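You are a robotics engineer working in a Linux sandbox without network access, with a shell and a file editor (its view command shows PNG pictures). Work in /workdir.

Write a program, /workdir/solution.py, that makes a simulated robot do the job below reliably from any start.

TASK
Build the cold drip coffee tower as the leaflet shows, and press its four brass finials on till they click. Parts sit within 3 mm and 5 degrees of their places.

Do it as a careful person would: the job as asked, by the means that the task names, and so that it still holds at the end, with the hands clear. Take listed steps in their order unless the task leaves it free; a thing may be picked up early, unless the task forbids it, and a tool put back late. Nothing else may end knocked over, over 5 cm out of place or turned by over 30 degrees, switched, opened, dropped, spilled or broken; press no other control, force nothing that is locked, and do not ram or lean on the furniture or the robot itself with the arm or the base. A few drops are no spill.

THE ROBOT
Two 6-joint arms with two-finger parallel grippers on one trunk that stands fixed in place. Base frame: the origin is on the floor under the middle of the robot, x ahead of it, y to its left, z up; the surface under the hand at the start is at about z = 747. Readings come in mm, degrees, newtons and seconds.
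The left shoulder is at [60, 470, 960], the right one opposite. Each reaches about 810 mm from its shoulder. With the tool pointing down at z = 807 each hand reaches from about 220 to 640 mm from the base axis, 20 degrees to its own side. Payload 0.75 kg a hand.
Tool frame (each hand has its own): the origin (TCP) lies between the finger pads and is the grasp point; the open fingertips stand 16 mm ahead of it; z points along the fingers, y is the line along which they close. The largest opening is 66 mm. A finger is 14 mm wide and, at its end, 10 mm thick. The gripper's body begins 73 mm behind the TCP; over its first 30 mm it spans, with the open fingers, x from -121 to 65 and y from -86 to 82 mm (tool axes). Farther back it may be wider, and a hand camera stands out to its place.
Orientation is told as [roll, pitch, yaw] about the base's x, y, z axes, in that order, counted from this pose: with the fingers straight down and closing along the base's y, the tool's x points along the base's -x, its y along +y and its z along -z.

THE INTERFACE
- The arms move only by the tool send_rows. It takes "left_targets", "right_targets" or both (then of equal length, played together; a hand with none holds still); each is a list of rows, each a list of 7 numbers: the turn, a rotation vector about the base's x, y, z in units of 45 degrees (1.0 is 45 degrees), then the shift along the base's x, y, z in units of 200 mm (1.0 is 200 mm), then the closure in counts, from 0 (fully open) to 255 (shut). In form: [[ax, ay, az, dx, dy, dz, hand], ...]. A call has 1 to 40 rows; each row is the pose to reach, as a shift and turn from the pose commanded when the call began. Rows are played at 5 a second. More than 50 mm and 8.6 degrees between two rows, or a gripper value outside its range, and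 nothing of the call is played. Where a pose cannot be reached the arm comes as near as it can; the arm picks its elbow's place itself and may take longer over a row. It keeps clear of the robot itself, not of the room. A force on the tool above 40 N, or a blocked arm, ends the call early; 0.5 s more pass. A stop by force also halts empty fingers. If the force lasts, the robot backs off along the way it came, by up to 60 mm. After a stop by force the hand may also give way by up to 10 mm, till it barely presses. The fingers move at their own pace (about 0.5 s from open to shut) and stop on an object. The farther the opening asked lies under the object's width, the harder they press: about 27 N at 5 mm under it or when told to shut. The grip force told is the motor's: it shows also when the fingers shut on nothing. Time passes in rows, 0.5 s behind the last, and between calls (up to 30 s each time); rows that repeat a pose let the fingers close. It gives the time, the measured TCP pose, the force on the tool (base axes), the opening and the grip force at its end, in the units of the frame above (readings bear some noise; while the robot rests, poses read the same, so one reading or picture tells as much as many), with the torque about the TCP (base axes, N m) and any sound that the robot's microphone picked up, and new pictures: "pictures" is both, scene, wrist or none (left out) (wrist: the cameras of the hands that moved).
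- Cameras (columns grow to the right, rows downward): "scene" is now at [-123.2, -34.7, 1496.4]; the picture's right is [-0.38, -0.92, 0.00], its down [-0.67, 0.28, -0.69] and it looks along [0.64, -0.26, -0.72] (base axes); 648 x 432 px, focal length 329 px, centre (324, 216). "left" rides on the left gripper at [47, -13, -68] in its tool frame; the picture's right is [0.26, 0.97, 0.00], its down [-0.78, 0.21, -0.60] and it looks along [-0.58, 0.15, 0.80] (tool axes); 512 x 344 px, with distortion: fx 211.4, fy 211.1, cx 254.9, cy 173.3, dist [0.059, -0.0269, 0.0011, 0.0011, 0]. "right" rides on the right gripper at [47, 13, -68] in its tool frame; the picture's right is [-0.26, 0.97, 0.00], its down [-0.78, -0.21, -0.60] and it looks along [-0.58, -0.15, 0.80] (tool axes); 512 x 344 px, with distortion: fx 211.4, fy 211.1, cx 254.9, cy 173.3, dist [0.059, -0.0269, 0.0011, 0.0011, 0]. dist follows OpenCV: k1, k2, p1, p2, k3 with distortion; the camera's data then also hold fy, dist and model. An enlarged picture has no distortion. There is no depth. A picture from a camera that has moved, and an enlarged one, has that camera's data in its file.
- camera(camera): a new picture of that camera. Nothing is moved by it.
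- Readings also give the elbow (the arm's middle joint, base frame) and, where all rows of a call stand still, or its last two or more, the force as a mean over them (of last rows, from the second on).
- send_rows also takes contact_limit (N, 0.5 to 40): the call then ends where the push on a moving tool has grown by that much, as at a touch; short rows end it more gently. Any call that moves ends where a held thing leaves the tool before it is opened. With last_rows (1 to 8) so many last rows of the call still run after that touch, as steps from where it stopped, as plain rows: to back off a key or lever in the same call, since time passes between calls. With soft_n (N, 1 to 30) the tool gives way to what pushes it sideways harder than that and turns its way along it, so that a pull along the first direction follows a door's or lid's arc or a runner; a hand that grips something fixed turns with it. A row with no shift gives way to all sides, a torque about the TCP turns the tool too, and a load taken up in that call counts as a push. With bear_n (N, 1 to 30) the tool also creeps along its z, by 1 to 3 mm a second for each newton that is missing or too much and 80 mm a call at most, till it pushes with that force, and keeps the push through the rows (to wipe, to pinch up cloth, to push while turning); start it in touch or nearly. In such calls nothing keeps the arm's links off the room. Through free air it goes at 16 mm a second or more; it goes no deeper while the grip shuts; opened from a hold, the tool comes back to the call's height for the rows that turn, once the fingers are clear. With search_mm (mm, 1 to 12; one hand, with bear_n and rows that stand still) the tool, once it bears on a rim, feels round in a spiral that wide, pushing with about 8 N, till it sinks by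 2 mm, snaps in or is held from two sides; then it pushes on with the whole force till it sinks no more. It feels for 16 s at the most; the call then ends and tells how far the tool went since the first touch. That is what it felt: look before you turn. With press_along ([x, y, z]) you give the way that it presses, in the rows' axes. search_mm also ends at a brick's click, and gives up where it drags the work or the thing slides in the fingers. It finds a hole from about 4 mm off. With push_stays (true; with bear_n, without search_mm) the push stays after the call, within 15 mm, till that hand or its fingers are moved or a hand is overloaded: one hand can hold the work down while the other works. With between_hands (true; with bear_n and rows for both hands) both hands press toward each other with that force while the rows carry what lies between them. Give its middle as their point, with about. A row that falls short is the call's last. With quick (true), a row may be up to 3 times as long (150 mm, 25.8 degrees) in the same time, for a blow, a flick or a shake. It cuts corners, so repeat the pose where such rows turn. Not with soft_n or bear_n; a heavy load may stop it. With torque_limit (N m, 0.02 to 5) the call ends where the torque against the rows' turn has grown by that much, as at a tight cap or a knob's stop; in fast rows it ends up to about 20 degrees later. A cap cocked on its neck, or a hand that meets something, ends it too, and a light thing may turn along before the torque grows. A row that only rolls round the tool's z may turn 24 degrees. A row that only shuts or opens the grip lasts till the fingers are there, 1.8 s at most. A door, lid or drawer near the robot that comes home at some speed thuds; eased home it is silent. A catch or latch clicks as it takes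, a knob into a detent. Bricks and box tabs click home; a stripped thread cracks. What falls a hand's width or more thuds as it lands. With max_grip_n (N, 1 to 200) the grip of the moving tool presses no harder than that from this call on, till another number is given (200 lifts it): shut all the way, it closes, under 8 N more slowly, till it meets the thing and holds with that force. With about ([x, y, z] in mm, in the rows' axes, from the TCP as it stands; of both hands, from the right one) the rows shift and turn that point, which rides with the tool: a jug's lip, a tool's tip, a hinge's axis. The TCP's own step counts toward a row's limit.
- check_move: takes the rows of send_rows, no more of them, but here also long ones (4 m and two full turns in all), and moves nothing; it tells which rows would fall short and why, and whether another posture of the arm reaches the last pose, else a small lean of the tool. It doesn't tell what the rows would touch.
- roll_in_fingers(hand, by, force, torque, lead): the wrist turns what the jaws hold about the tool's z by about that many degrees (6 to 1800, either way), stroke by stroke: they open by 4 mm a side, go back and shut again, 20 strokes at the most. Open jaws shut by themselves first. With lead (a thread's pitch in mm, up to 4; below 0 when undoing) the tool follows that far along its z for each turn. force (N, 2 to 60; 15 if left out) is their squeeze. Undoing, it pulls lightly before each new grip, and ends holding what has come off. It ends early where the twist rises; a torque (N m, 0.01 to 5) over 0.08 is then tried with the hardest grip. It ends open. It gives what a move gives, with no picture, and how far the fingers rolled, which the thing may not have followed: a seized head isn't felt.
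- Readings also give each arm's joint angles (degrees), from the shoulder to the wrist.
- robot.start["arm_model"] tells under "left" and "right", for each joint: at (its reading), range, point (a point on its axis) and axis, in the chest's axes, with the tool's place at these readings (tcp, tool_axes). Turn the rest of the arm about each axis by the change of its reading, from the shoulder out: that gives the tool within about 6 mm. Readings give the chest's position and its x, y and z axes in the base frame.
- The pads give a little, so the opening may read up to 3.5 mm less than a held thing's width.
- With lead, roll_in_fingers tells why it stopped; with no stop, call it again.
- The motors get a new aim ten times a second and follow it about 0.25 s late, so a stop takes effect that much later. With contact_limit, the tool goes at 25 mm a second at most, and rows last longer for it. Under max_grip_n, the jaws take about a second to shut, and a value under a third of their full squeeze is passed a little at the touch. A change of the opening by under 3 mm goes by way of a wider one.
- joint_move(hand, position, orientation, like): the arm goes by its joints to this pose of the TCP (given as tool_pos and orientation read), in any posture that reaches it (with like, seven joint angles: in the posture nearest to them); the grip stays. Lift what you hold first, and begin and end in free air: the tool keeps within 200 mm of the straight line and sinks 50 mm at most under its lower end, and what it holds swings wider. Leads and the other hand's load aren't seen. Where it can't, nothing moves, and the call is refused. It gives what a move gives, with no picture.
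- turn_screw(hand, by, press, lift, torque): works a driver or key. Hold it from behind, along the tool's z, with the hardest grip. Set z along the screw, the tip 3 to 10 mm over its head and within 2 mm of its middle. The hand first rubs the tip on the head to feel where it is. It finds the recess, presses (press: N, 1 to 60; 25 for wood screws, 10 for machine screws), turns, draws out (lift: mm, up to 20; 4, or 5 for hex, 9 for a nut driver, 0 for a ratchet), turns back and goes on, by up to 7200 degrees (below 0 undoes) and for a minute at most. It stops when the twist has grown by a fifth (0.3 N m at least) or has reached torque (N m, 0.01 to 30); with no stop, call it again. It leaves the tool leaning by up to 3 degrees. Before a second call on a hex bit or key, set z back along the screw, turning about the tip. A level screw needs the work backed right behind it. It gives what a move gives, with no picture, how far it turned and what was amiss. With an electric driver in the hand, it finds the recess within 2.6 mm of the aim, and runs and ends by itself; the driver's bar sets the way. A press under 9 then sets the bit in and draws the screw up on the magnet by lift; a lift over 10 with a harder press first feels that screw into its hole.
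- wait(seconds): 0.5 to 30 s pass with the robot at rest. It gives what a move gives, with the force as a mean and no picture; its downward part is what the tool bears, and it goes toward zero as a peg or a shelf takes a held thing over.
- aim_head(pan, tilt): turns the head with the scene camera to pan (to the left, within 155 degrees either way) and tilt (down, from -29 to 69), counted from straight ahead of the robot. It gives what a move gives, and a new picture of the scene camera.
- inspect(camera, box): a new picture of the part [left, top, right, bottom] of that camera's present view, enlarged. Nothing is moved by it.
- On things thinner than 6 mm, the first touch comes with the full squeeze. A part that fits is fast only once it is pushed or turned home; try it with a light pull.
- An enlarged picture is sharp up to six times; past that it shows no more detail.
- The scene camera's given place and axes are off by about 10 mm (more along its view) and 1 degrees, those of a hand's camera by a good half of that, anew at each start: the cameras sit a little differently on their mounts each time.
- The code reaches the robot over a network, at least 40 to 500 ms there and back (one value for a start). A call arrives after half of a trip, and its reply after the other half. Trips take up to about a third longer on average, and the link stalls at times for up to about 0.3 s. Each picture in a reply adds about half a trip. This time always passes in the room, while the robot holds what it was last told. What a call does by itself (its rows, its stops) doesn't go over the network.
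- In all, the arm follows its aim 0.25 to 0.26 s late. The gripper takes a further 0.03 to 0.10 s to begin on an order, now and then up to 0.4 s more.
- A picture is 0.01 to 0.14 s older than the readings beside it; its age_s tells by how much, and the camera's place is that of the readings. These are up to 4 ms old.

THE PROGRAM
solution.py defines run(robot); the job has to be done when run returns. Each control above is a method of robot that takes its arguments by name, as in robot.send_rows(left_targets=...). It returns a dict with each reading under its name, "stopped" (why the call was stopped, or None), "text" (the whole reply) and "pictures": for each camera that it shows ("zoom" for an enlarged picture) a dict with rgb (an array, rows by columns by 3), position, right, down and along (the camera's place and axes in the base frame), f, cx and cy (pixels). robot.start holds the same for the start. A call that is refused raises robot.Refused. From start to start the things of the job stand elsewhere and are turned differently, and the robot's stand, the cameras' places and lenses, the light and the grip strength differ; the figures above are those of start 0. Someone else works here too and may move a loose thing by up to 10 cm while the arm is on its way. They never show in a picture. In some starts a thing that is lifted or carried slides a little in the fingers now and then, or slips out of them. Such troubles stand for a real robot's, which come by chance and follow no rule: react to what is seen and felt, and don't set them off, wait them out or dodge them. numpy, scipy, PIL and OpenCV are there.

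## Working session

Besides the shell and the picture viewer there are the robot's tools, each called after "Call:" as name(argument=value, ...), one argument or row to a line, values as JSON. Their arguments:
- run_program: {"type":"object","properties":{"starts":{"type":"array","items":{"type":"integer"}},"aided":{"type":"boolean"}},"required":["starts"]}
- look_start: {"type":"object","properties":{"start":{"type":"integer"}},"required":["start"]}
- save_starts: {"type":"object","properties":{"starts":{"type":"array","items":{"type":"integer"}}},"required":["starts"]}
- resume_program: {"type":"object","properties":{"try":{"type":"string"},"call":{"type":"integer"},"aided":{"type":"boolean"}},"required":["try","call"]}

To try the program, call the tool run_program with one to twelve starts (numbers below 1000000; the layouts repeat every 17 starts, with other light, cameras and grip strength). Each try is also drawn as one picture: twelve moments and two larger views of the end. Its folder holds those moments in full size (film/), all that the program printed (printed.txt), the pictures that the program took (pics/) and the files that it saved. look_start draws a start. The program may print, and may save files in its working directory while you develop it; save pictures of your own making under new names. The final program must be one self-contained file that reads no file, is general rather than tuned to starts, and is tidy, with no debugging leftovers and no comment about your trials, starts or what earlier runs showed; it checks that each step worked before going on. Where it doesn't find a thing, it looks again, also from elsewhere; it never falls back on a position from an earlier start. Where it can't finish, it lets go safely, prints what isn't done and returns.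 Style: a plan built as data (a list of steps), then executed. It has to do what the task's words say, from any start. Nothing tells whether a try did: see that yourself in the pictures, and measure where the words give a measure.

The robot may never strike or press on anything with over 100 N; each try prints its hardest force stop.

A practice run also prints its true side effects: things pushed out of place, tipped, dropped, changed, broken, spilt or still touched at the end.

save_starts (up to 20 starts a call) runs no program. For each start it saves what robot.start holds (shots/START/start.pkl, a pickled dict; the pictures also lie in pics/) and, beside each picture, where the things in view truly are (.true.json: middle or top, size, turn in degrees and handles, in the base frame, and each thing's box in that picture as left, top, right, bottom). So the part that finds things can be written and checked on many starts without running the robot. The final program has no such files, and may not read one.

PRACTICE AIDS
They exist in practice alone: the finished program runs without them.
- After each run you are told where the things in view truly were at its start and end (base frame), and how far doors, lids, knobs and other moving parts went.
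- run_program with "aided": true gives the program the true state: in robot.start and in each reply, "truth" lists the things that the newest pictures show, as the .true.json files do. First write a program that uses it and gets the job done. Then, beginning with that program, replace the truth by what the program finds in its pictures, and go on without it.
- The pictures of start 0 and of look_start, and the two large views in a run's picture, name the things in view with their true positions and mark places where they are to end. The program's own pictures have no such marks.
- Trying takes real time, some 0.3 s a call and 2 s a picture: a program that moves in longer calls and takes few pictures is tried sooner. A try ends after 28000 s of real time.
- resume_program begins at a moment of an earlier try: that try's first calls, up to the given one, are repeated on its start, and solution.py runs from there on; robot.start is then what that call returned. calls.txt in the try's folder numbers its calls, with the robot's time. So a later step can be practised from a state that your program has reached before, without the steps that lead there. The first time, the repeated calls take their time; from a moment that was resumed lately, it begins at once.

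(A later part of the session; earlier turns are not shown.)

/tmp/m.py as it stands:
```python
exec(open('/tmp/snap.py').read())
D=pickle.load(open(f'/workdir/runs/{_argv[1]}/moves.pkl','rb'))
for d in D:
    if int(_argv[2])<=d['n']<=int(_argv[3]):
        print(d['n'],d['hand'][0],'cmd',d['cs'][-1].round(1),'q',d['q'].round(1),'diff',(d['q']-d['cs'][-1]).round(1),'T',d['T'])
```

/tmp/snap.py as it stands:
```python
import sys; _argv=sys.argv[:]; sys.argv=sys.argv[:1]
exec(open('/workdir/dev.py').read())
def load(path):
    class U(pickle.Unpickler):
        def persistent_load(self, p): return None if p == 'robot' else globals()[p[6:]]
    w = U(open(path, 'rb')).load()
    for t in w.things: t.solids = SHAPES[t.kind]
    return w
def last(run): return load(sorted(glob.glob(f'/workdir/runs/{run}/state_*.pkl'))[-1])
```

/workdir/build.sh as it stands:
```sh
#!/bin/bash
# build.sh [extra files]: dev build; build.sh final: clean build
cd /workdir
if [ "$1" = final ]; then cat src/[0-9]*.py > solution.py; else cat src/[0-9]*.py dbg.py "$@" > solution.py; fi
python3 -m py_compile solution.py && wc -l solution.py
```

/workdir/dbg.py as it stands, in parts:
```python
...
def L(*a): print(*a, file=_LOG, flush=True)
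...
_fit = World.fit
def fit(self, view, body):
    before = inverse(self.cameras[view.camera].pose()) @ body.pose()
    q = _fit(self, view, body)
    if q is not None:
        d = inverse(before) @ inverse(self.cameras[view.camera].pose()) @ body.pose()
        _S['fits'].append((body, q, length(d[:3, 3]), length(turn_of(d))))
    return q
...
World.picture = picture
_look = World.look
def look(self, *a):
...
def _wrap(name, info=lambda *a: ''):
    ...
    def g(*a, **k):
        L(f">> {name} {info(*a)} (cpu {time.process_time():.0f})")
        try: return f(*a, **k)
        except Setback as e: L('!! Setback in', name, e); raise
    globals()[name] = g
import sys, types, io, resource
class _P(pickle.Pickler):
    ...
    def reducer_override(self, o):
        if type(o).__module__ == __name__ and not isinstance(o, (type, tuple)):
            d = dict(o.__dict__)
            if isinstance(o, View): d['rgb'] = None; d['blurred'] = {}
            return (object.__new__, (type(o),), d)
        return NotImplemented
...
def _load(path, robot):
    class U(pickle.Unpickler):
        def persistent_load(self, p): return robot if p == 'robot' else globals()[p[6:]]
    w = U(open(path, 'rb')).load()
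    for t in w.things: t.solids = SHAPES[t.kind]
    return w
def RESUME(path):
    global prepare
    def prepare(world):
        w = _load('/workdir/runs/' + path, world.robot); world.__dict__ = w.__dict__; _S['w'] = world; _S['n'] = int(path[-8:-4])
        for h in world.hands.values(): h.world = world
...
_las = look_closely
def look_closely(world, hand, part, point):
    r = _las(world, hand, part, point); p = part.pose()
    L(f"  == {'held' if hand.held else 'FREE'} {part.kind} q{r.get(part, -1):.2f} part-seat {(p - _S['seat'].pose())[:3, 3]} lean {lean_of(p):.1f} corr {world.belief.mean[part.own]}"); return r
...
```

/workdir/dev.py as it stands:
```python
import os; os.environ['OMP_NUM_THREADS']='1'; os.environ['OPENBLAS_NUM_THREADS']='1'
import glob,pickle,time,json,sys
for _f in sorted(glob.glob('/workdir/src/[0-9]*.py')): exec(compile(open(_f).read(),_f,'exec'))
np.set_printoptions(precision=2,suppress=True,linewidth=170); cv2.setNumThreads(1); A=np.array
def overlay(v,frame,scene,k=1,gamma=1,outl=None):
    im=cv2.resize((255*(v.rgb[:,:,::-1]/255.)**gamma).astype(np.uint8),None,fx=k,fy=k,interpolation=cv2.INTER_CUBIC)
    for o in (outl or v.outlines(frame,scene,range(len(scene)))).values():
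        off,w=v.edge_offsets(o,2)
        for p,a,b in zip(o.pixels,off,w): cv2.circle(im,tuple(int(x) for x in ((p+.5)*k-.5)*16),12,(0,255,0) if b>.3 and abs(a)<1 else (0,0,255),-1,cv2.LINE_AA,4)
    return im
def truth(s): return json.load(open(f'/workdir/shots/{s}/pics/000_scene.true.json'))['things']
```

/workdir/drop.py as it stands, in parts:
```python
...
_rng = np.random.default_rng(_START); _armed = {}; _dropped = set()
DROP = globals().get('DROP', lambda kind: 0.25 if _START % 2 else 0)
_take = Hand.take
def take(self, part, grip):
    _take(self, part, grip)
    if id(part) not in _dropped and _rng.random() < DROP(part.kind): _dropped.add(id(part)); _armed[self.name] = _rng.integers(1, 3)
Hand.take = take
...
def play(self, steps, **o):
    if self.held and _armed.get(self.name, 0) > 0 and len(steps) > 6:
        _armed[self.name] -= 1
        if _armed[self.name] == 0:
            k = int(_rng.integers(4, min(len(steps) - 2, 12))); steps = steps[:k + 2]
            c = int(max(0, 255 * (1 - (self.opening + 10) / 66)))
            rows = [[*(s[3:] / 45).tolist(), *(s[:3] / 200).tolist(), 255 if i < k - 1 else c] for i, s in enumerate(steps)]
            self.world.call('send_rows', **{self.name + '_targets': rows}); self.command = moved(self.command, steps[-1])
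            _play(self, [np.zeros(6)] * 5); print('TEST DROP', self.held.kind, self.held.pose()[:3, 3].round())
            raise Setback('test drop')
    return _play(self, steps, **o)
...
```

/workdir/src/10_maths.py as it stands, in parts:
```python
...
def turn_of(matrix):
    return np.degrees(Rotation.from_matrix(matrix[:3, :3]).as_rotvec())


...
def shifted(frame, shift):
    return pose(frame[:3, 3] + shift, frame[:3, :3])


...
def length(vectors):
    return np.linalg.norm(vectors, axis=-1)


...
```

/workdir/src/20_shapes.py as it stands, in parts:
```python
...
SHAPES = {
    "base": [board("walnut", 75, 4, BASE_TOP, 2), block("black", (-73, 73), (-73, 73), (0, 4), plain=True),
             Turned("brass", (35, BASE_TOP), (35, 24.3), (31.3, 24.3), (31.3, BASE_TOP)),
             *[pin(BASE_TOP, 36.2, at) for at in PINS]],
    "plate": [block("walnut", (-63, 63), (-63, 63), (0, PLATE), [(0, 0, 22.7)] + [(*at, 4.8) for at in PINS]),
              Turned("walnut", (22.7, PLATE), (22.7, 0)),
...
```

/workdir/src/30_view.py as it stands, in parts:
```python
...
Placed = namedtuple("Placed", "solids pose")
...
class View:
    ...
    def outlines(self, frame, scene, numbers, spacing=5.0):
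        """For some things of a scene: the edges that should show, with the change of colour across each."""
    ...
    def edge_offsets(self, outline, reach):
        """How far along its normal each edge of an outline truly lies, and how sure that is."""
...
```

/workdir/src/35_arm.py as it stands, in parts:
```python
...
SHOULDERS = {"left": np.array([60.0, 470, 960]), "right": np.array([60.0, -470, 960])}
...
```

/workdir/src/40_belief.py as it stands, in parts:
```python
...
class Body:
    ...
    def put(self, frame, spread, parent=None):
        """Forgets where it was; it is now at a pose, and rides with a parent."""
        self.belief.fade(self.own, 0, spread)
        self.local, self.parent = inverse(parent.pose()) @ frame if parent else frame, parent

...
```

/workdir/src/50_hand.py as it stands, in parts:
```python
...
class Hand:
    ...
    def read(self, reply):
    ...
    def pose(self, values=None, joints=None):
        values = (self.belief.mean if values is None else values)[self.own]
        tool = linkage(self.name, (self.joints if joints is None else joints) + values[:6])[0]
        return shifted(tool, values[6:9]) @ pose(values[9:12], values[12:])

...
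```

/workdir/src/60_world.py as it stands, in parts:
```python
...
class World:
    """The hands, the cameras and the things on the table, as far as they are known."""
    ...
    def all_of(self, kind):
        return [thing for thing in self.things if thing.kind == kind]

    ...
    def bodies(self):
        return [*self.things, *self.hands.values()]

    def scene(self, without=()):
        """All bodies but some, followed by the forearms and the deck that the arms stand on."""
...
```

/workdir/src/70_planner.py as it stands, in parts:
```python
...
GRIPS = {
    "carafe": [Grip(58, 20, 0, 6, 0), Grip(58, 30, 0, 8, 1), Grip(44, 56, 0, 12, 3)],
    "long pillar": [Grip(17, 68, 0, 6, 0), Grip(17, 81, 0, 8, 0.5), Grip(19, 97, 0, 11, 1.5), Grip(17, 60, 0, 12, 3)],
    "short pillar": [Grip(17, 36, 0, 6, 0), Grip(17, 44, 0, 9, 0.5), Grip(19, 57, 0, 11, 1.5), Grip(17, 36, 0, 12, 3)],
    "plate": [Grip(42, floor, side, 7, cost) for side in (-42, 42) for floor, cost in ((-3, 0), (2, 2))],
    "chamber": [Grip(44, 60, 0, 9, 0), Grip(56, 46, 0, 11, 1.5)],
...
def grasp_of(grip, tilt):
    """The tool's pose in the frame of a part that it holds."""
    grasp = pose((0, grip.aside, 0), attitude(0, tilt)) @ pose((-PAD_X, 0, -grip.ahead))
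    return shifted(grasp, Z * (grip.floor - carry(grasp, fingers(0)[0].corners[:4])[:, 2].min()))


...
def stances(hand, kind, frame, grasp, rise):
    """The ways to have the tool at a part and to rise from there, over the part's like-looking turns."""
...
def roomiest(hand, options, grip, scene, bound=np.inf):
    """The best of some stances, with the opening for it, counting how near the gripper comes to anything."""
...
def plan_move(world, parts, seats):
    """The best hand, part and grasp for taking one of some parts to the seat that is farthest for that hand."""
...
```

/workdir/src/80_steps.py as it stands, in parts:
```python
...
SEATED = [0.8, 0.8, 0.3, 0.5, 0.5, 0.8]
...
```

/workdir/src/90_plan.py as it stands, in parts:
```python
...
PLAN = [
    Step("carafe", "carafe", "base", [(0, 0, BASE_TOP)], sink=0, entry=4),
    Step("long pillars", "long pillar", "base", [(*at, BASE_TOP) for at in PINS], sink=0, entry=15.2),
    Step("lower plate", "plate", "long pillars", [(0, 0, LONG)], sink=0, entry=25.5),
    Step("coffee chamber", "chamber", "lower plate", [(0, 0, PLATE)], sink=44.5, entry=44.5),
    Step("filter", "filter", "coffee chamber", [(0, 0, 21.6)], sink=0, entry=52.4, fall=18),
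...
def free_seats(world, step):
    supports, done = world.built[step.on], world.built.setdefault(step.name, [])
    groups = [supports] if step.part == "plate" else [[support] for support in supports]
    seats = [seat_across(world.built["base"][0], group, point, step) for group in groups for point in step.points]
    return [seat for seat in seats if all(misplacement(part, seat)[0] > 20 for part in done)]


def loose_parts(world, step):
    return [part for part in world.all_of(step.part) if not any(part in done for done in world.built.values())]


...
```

```bash
cd /workdir; cat > /tmp/e.py <<'E'
exec(open('/tmp/snap.py').read())
def wl(n):
    r=glob.glob(f'/workdir/runs/02[23]_start{n}')[0]; w=load(sorted(glob.glob(r+'/state_*.pkl'))[0]); w.failures=[]; w.built={'base':w.all_of('base')}
    return w
def why(w,parts,seats):
    sc=w.scene(w.hands.values())
    for hand in w.hands.values():
      seat=max(seats,key=lambda seat: length(seat.pose()[:3,3]-SHOULDERS[hand.name]))
      for part in parts:
        for grip in GRIPS[part.kind]:
            o=[]
            for tilt in range(0,80,7):
                g=grasp_of(grip,tilt); pk=stances(hand,part.kind,part.pose(),g,60); pt=stances(hand,part.kind,shifted(seat.pose(),seat.fall*Z),g,seat.entry+20-seat.fall)
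                af=w.scene([*w.hands.values(),part])+[Placed(part.solids,seat.pose())]
                o.append(('-' if not pk else 'x' if roomiest(hand,pk,grip,sc).frame is None else 'P')+('-' if not pt else 'x' if roomiest(hand,pt,grip,af).frame is None else 'S'))
            if any(x[0]!='-' for x in o): print('    ',hand.name,part.pose()[:2,3].round(),seat.pose()[:2,3].round(),grip.floor,' '.join(o))
if __name__=='__main__':
  for n in map(int,_argv[1:]):
    w=wl(n); o=[]; t0=time.time()
    for step in PLAN:
        while seats:=free_seats(w,step):
            parts=loose_parts(w,step)
            m=next(filter(None,(plan_move(w,parts,c) for c in [seats]+[[s] for s in seats[:-1]])),None)
            if m is None: o.append(step.part[:3]+':NONE'+str(parts[0].pose()[:2,3].round())); part,seat=parts[0],seats[0]
            else: part,seat=m.part,m.seat; o.append(f"{step.part[:2]}{m.hand.name[0].upper()}{m.tilt}/{m.cost:.0f}")
            part.put(seat.pose(),SEATED,seat.carrier); w.built[step.name].append(part)
    print(n,round(time.time()-t0),w.built['base'][0].pose()[:2,3].round(),' '.join(o),flush=True)
E
(python3 /tmp/e.py 102 103 104 105 106 107 108 109 110 > /tmp/o1 2>&1 & python3 /tmp/e.py 111 112 113 114 115 116 117 118 > /tmp/o2 2>&1; wait); cat /tmp/o1 /tmp/o2
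```

```text
102 63 [ 416. -114.] caR0/4 loR20/2 loR20/2 loR20/2 loR20/2 plR10/1 chR10/2 fiR10/1 shR20/2 shR10/2 shR10/2 shR20/2 plL35/5 fiR35/3 fiR50/11 fiL50/5 fiL28/4 jaR10/2 liR10/3 neR20/1
103 36 [476.  59.] caR28/5 loR50/4 loR41/3 loR35/2 loR35/2 plL10/1 chR41/2 fiL28/1 shR54/6 shR41/4 shR35/3 shR28/2 plL10/2 fiL41/3 fiL28/3 fiL10/3 fiL10/2 jaR46/4 liR46/6 neR58/3
104 42 [438. -56.] caR20/4 loR28/2 loR35/2 loR41/3 loR58/5 plL20/2 chL46/5 fiR10/1 shR28/2 shR28/2 shR28/2 shR35/2 plL28/3 fiL46/4 fiL41/3 fiL28/3 fiL20/4 jaR20/2 liR20/4 neR35/2
105 30 [433. -29.] caR0/4 loR41/3 loR46/4 loR58/6 loR62/6 plL20/2 chR20/2 fiL28/1 shR28/2 shR35/2 shR41/2 shR46/4 plL20/2 fiR28/3 fiL41/3 fiL28/3 fiL10/2 jaR20/2 liR20/4 neR35/2
106 36 [488.  64.] caR35/6 loR50/5 loR41/3 loR35/2 loR35/2 plL10/1 chR41/3 fiR35/3 shR58/5 shR50/4 shR35/2 shR35/2 plL20/2 fiL41/3 fiL28/3 fiL10/3 fiL0/3 jaR58/5 liL28/3 neR62/3
107 38 [431.  64.] caR20/5 loR41/3 loR41/2 loR41/2 loR41/4 plL10/1 chR28/2 fiR46/2 shR46/4 shR35/3 shR28/2 shR35/2 plL10/1 fiL20/3 fiL28/3 fiL10/2 fiL0/2 jaR41/4 liL28/3 neR58/2
108 45 [459.  71.] caR46/5 loR46/4 loR35/2 loR35/2 loR28/2 plL10/1 chL41/3 fiR46/2 shR50/6 shR41/3 shR35/3 shR20/2 plL10/1 fiL28/3 fiL20/2 fiL10/2 fiL0/2 jaR41/4 liR41/5 neR58/2
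109 54 [435. -11.] caR20/4 loR28/2 loR20/2 loR20/2 loR20/2 plL10/1 chR20/2 fiR35/1 shR28/3 shR28/2 shR10/2 shR0/2 plL20/2 fiL41/3 fiL28/3 fiL20/2 fiL46/7 jaR28/3 liR50/8 neR41/3
110 50 [447.  73.] caR28/5 loR46/4 loR35/2 loR28/2 loR28/2 plL0/1 chR41/3 fiR35/2 shR50/5 shR35/3 shR35/3 shR20/3 plL10/1 fiL41/3 fiL20/3 fiL10/2 fin:NONE[631.  15.] jaR41/4 liR46/4 neR58/3
111 50 [436.  25.] caR20/4 loR35/2 loR28/2 loR28/2 loR20/2 plL10/1 chR46/5 fiR20/1 shR35/3 shR28/2 shR20/2 shR10/2 plL10/1 fiL41/4 fiL20/2 fiL20/3 fiL0/2 jaR35/3 liL20/4 neR58/2
112 38 [442. -19.] caR20/4 loR28/2 loR28/2 loR35/3 loR58/5 plL10/2 chR20/2 fiR20/1 shR28/3 shR28/2 shR28/2 shR41/3 plL20/2 fiL46/4 fiL28/3 fiL20/3 fiL46/5 jaR28/3 liR28/4 neR54/2
113 65 [476.   3.] caR20/4 loR35/3 loR28/2 loR28/2 loR28/2 plL20/1 chR41/3 fiL28/1 shR41/4 shR35/4 shR20/2 shR20/2 plL20/2 fiR41/5 fiR35/5 fiL41/8 fiL20/4 jaR35/3 liR35/4 neR58/2
114 62 [423.   8.] caR20/4 loR28/2 loR20/2 loR28/2 loR35/3 plL10/1 chL35/4 fiR41/3 shR35/3 shR28/2 shR20/2 shR10/2 plL10/1 fiL28/5 fiL20/3 fiL20/3 fiL0/2 jaR28/3 liR41/4 neR54/2
115 52 [466. -12.] caR20/4 loR35/2 loR28/2 loR28/2 loR28/2 plL20/2 chR35/2 fiR20/2 shR35/3 shR28/3 shR20/2 shR20/2 plL28/3 fiL46/4 fiL35/4 fiL28/3 fiL20/2 jaR28/3 liR46/4 neR58/2
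116 71 [427. -37.] caR35/14 loR28/2 loR20/2 loR20/2 loR20/2 plL20/2 chR46/6 fiR20/1 shR28/2 shR20/2 shR10/2 shR20/2 plL20/2 fiR35/3 fiL46/4 fiL20/3 fiL10/2 jaR20/2 liR20/4 neR35/2
117 65 [476. -48.] caR20/3 loR28/2 loR20/2 loR20/2 loR20/2 plL28/2 chR35/2 fiR20/2 shR28/2 shR20/2 shR20/2 shR20/2 plR35/3 fiL50/5 fiL46/4 fiL28/3 fiL20/2 jaR28/3 liR20/5 neR54/2
118 33 [541.  -4.] caR28/7 loR46/4 loR35/2 loR35/2 loR35/3 plL28/3 chR35/3 fiR35/3 shR58/4 shR35/3 shR35/2 shR28/2 plL35/5 fiL50/8 fiL41/3 fiL35/4 fiL20/2 jaR41/5 liL41/5 neR58/2
```

```bash
cd /workdir; grep -A42 -m1 ">> pick carafe" runs/023_start116/log.txt | cut -c1-150; python3 /tmp/m.py 023_start116 55 70 | cut -c1-140
```

```text
>> pick carafe right tilt 35 h 56 jaw 60 cost 13.7 at [ 720.1 -280.3  747. ] (cpu 66)
#38 t111 send r x3 p[ 231.6 -256.9  963.1] F[ 2.5  2.  -2. ] g59.4 0.1  
#39 t116 send r x23 p[ 717.8 -282.4  851.8] F[4.8 1.1 3.1] g59.4 0.0  
  [40] right f211: caraf 0.55/5.8/0.2
#41 t120 send r x9 p[ 717.  -281.8  831.9] F[24.3  4.  -2.3] g59.4 0.0  
  [42] right f211: caraf 0.66/0.3/0.1
#43 t122 send r x4 p[ 716.1 -282.3  830.4] F[24.1  3.9 -3.5] g59.4 0.0  
#44 t124 send r x8 p[ 714.8 -282.4  818. ] F[-11.7  -1.6   2.6] g59.4 0.1  
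  [45] right f211: caraf 0.67/0.2/0.0
#46 t126 send r x4 p[ 716.  -282.7  818.6] F[-3.9 -1.4  1.8] g59.4 0.0  
#47 t129 send r x7 p[ 716.5 -281.5  821.8] F[25.3  3.8 -4.6] g59.4 0.1  
#48 t130 send r x5 p[ 715.9 -281.8  818.9] F[22.6  4.2 -3.4] g59.4 0.1  
#49 t133 send r x8 p[ 714.9 -281.7  819.8] F[-8.8 -1.4  0.8] g51.4 31.1  
#50 t136 send r x3 p[ 714.6 -281.2  820.8] F[1.  0.3 0.6] g59.6 0.1  
!! Setback in pick the fingers missed the right place on the carafe
!! Setback in bring the fingers missed the right place on the carafe
#51 t138 wait  
#52 t141 send r x11 p[ 714.9 -280.5  866.5] F[-2.1  0.1 -5.7] g59.6 0.0  
>> bring carafe (cpu 67)
>> pick carafe right tilt 35 h 56 jaw 60 cost 14.4 at [ 718.6 -278.8  747.6] (cpu 72)
#53 t148 send r x3 p[ 716.2 -281.1  871.6] F[ 1.8  1.2 -3.6] g59.6 0.2  
#54 t150 send r x6 p[ 715.9 -282.3  854.7] F[6.9 1.4 4.4] g59.6 0.1  
  [55] right f211: caraf 0.56/0.8/0.0
#56 t153 send r x8 p[ 716.3 -281.4  833.3] F[ 2.7 -0.4  3.6] g59.6 0.1  
  [57] right f211: caraf 0.67/0.2/0.0
#58 t156 send r x5 p[ 715.7 -281.3  825.5] F[-1.9 -0.3  2.8] g59.6 0.0  
  [59] right f211: caraf 0.70/0.0/0.1
#60 t158 send r x4 p[ 716.3 -281.3  819.1] F[ 1.  -0.3  1.9] g59.6 0.0  
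#61 t160 send r x8 p[ 715.1 -281.7  821.9] F[-3.1  0.6 -4.7] g59.6 0.1  
#62 t162 send r x4 p[ 716.7 -281.5  825.1] F[20.7  2.8 -4.6] g59.6 0.0  
#63 t164 send r x5 p[ 716.6 -280.6  824.3] F[11.2  1.7 -1.9] g59.6 0.1  
#64 t165 send r x4 p[ 716.6 -280.3  825.2] F[-8.8 -1.6 -3.5] g59.6 0.2  
#65 t168 send r x8 p[ 717.1 -280.3  825.9] F[10.1  2.3  0.5] g47.3 29.5  
#66 t171 send r x13 p[ 717.3 -279.7  888.7] F[-2.8 -0.3 -7.8] g47.3 29.5  
  [67] right f211: caraf 0.61/1.5/0.5
>> place carafe seat [427.9 -34.6 767.2] (cpu 73)
#68 t182 send r x40 p[427.1 -28.6 962.4] F[2.2 2.8 4.3] g47.2 29.2  
#69 t184 send r x11 p[425.2 -37.1 870.6] F[2.4 1.3 3.8] g47.2 29.3  
  [70] left f619: base 0.57/0.7/0.0 caraf 0.74/2.4/1.7
  [71] scene f1735: base 0.56/0.1/0.0 caraf 0.80/0.3/0.8
  [72] right f211: base 0.64/1.8/0.3 caraf 0.61/0.6/0.2
  == held carafe q0.80 part-seat [-0.5  0.9 27.6] lean 1.5 corr [ 1.5 -0.4  1.   0.5 -0.5 -0.4]
#73 t189 send r x7 p[425.3 -36.5 856.9] F[-8.8 -7.9  1.4] g47.2 29.1  
56 r cmd [  9.8  62.7  36.   25.6  56.5 -48.7] q [  9.7  63.2  35.9  25.4  56.7 -48.5] diff [-0.1  0.5 -0.1 -0.2  0.2  0.2] T [-0.06, 0.22, 
58 r cmd [  9.7  63.2  36.3  25.8  55.8 -49.1] q [  9.7  63.7  36.5  25.6  55.9 -48.9] diff [-0.   0.5  0.1 -0.2  0.1  0.2] T [-0.11, 0.21, 
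60 r cmd [  9.7  63.5  36.4  26.   55.2 -49.4] q [  9.7  64.5  36.1  25.7  55.5 -49. ] diff [-0.   1.  -0.3 -0.4  0.3  0.4] T [-0.03, 0.21, 
61 r cmd [  9.6  60.7  36.   25.9  55.8 -49.3] q [  9.6  64.5  35.3  25.7  56.8 -49.2] diff [ 0.   3.8 -0.7 -0.2  1.   0.1] T [-0.02, -0.23,
62 r cmd [  9.8  60.6  36.2  25.9  55.4 -49.3] q [  9.7  64.2  35.4  25.4  56.4 -48.8] diff [-0.1  3.6 -0.8 -0.5  1.   0.5] T [0.03, 0.23, 0
63 r cmd [  9.8  61.3  36.4  26.   55.1 -49.4] q [  9.7  63.8  36.6  26.   55.4 -49.5] diff [-0.   2.5  0.1 -0.   0.2 -0.1] T [-0.03, 0.21, 
64 r cmd [  9.8  61.1  36.5  26.1  55.  -49.6] q [  9.7  63.8  36.4  25.9  55.5 -49.4] diff [-0.   2.7 -0.1 -0.1  0.5  0.1] T [0.08, -0.19, 
66 r cmd [  9.8  57.3  29.9  23.6  63.1 -45.1] q [  9.9  60.4  31.1  23.3  62.7 -45. ] diff [ 0.1  3.1  1.2 -0.3 -0.3  0. ] T [0.14, -0.19, 
69 r cmd [ 45.8  29.   93.5  25.8  25.8 -39.7] q [ 45.7  29.3  93.8  26.   25.7 -40.2] diff [-0.1  0.2  0.3  0.3 -0.1 -0.5] T [-0.19, 0.14, 
```

```bash
cd /workdir; sed -i 's/0.25 if _START % 2 else 0/{"long pillar": 0.12, "short pillar": 0.12, "finial": 0.12}.get(kind, 0.3) if _START % 2 else 0/; s/_armed\[self.name\] = _rng.integers(1, 3)/_armed[self.name] = 1 + (_rng.random() < 0.35)/; s/k = int(_rng.integers(4, min(len(steps) - 2, 12)))/k = int(_rng.integers(min(7, len(steps) - 3), min(len(steps) - 2, 11)))/' drop.py; sed -i "s/def fit(self, view, body):/def fit(self, view, body, needed=SEEN):/; s/q = _fit(self, view, body)/q = _fit(self, view, body, needed)/; s/    if q is not None:/    if q is not None and needed < 9:/" dbg.py
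python3 - <<'E'
s=open('/workdir/dbg.py').read()
a=s.index("        _S['fits'].append((body, q"); b=s.index("_look = World.look")
s=s[:a]+'''        view.__dict__.setdefault('fits', []).append((body, q, length(d[:3, 3]), length(turn_of(d))))
    return q
World.fit = fit
_picture = World.picture
def _flush(self):
    for v in _S.pop('views', []):
        fits = getattr(v, 'fits', [])
        if not fits: continue
        k = 2 if v.size[0] < 700 else 1
        im = cv2.resize(v.rgb[:, :, ::-1].clip(0, 255).astype(np.uint8), None, fx=k, fy=k, interpolation=cv2.INTER_CUBIC)
        B = self.bodies(); fr = self.cameras[v.camera].pose()
        for o in v.outlines(fr, self.scene(), [B.index(f[0]) for f in fits if f[0] in B], 8).values():
            off, wt = v.edge_offsets(o, 2)
            for p, a, b in zip(o.pixels, off, wt): cv2.circle(im, tuple(int(x) for x in ((p + .5) * k - .5) * 16), 22, (0, 255, 0) if b > .3 and abs(a) < 1 else (0, 0, 255), -1, cv2.LINE_AA, 4)
        cv2.imwrite(f"ov/{v.n:04d}_{v.camera}.jpg", im, [1, 88])
        L(f"  [{v.n}] {v.camera} f{v.focal[0]:.0f}:", ' '.join(f"{getattr(b, 'kind', 'hand')[:5].strip()} {q:.2f}/{d:.1f}/{a:.1f}" for b, q, d, a in fits))
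def picture(self, *a):
    v = _picture(self, *a)
    if v is not None: v.n = _S['n']; _S.setdefault('views', []).append(v)
    return v
World.picture = picture
'''+s[b:]
s=s.replace("    r = _las(world, hand, part, point); p = part.pose()","    r = _las(world, hand, part, point); p = part.pose(); _flush(world)")
s=s.replace("        try: return f(*a, **k)\n        except Setback as e: L('!! Setback in', name, e); raise","        try: return f(*a, **k)\n        except Setback as e: L('!! Setback in', name, e); raise\n        finally: _flush(_S['w'])")
s=s.replace("    for t in w.things: t.solids = SHAPES[t.kind]\n    return w\ndef RESUME","    for t in w.things: t.solids = SHAPES[t.kind]\n    w.failures = []\n    return w\ndef RESUME")
s=s.replace("        if type(o).__module__ == __name__ and not isinstance(o, (type, tuple)):","        if isinstance(o, World): o = copy.copy(o); o.failures = []\n        if type(o).__module__ == __name__ and not isinstance(o, (type, tuple)):")
open('/workdir/dbg.py','w').write(s)
E
grep -n "reducer_override" -A8 dbg.py | head -12; ./build.sh drop.py
```

```text
78:    def reducer_override(self, o):
79-        if isinstance(o, World): o = copy.copy(o); o.failures = []
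80-        if type(o).__module__ == __name__ and not isinstance(o, (type, tuple)):
81-            d = dict(o.__dict__)
82-            if isinstance(o, View): d['rgb'] = None; d['blurred'] = {}
83-            return (object.__new__, (type(o),), d)
84-        return NotImplemented
85-def _snap(w):
86-    _P(open(f"state_{_S['n']:04d}.pkl", 'wb')).dump(w); return ''
1935 solution.py
```

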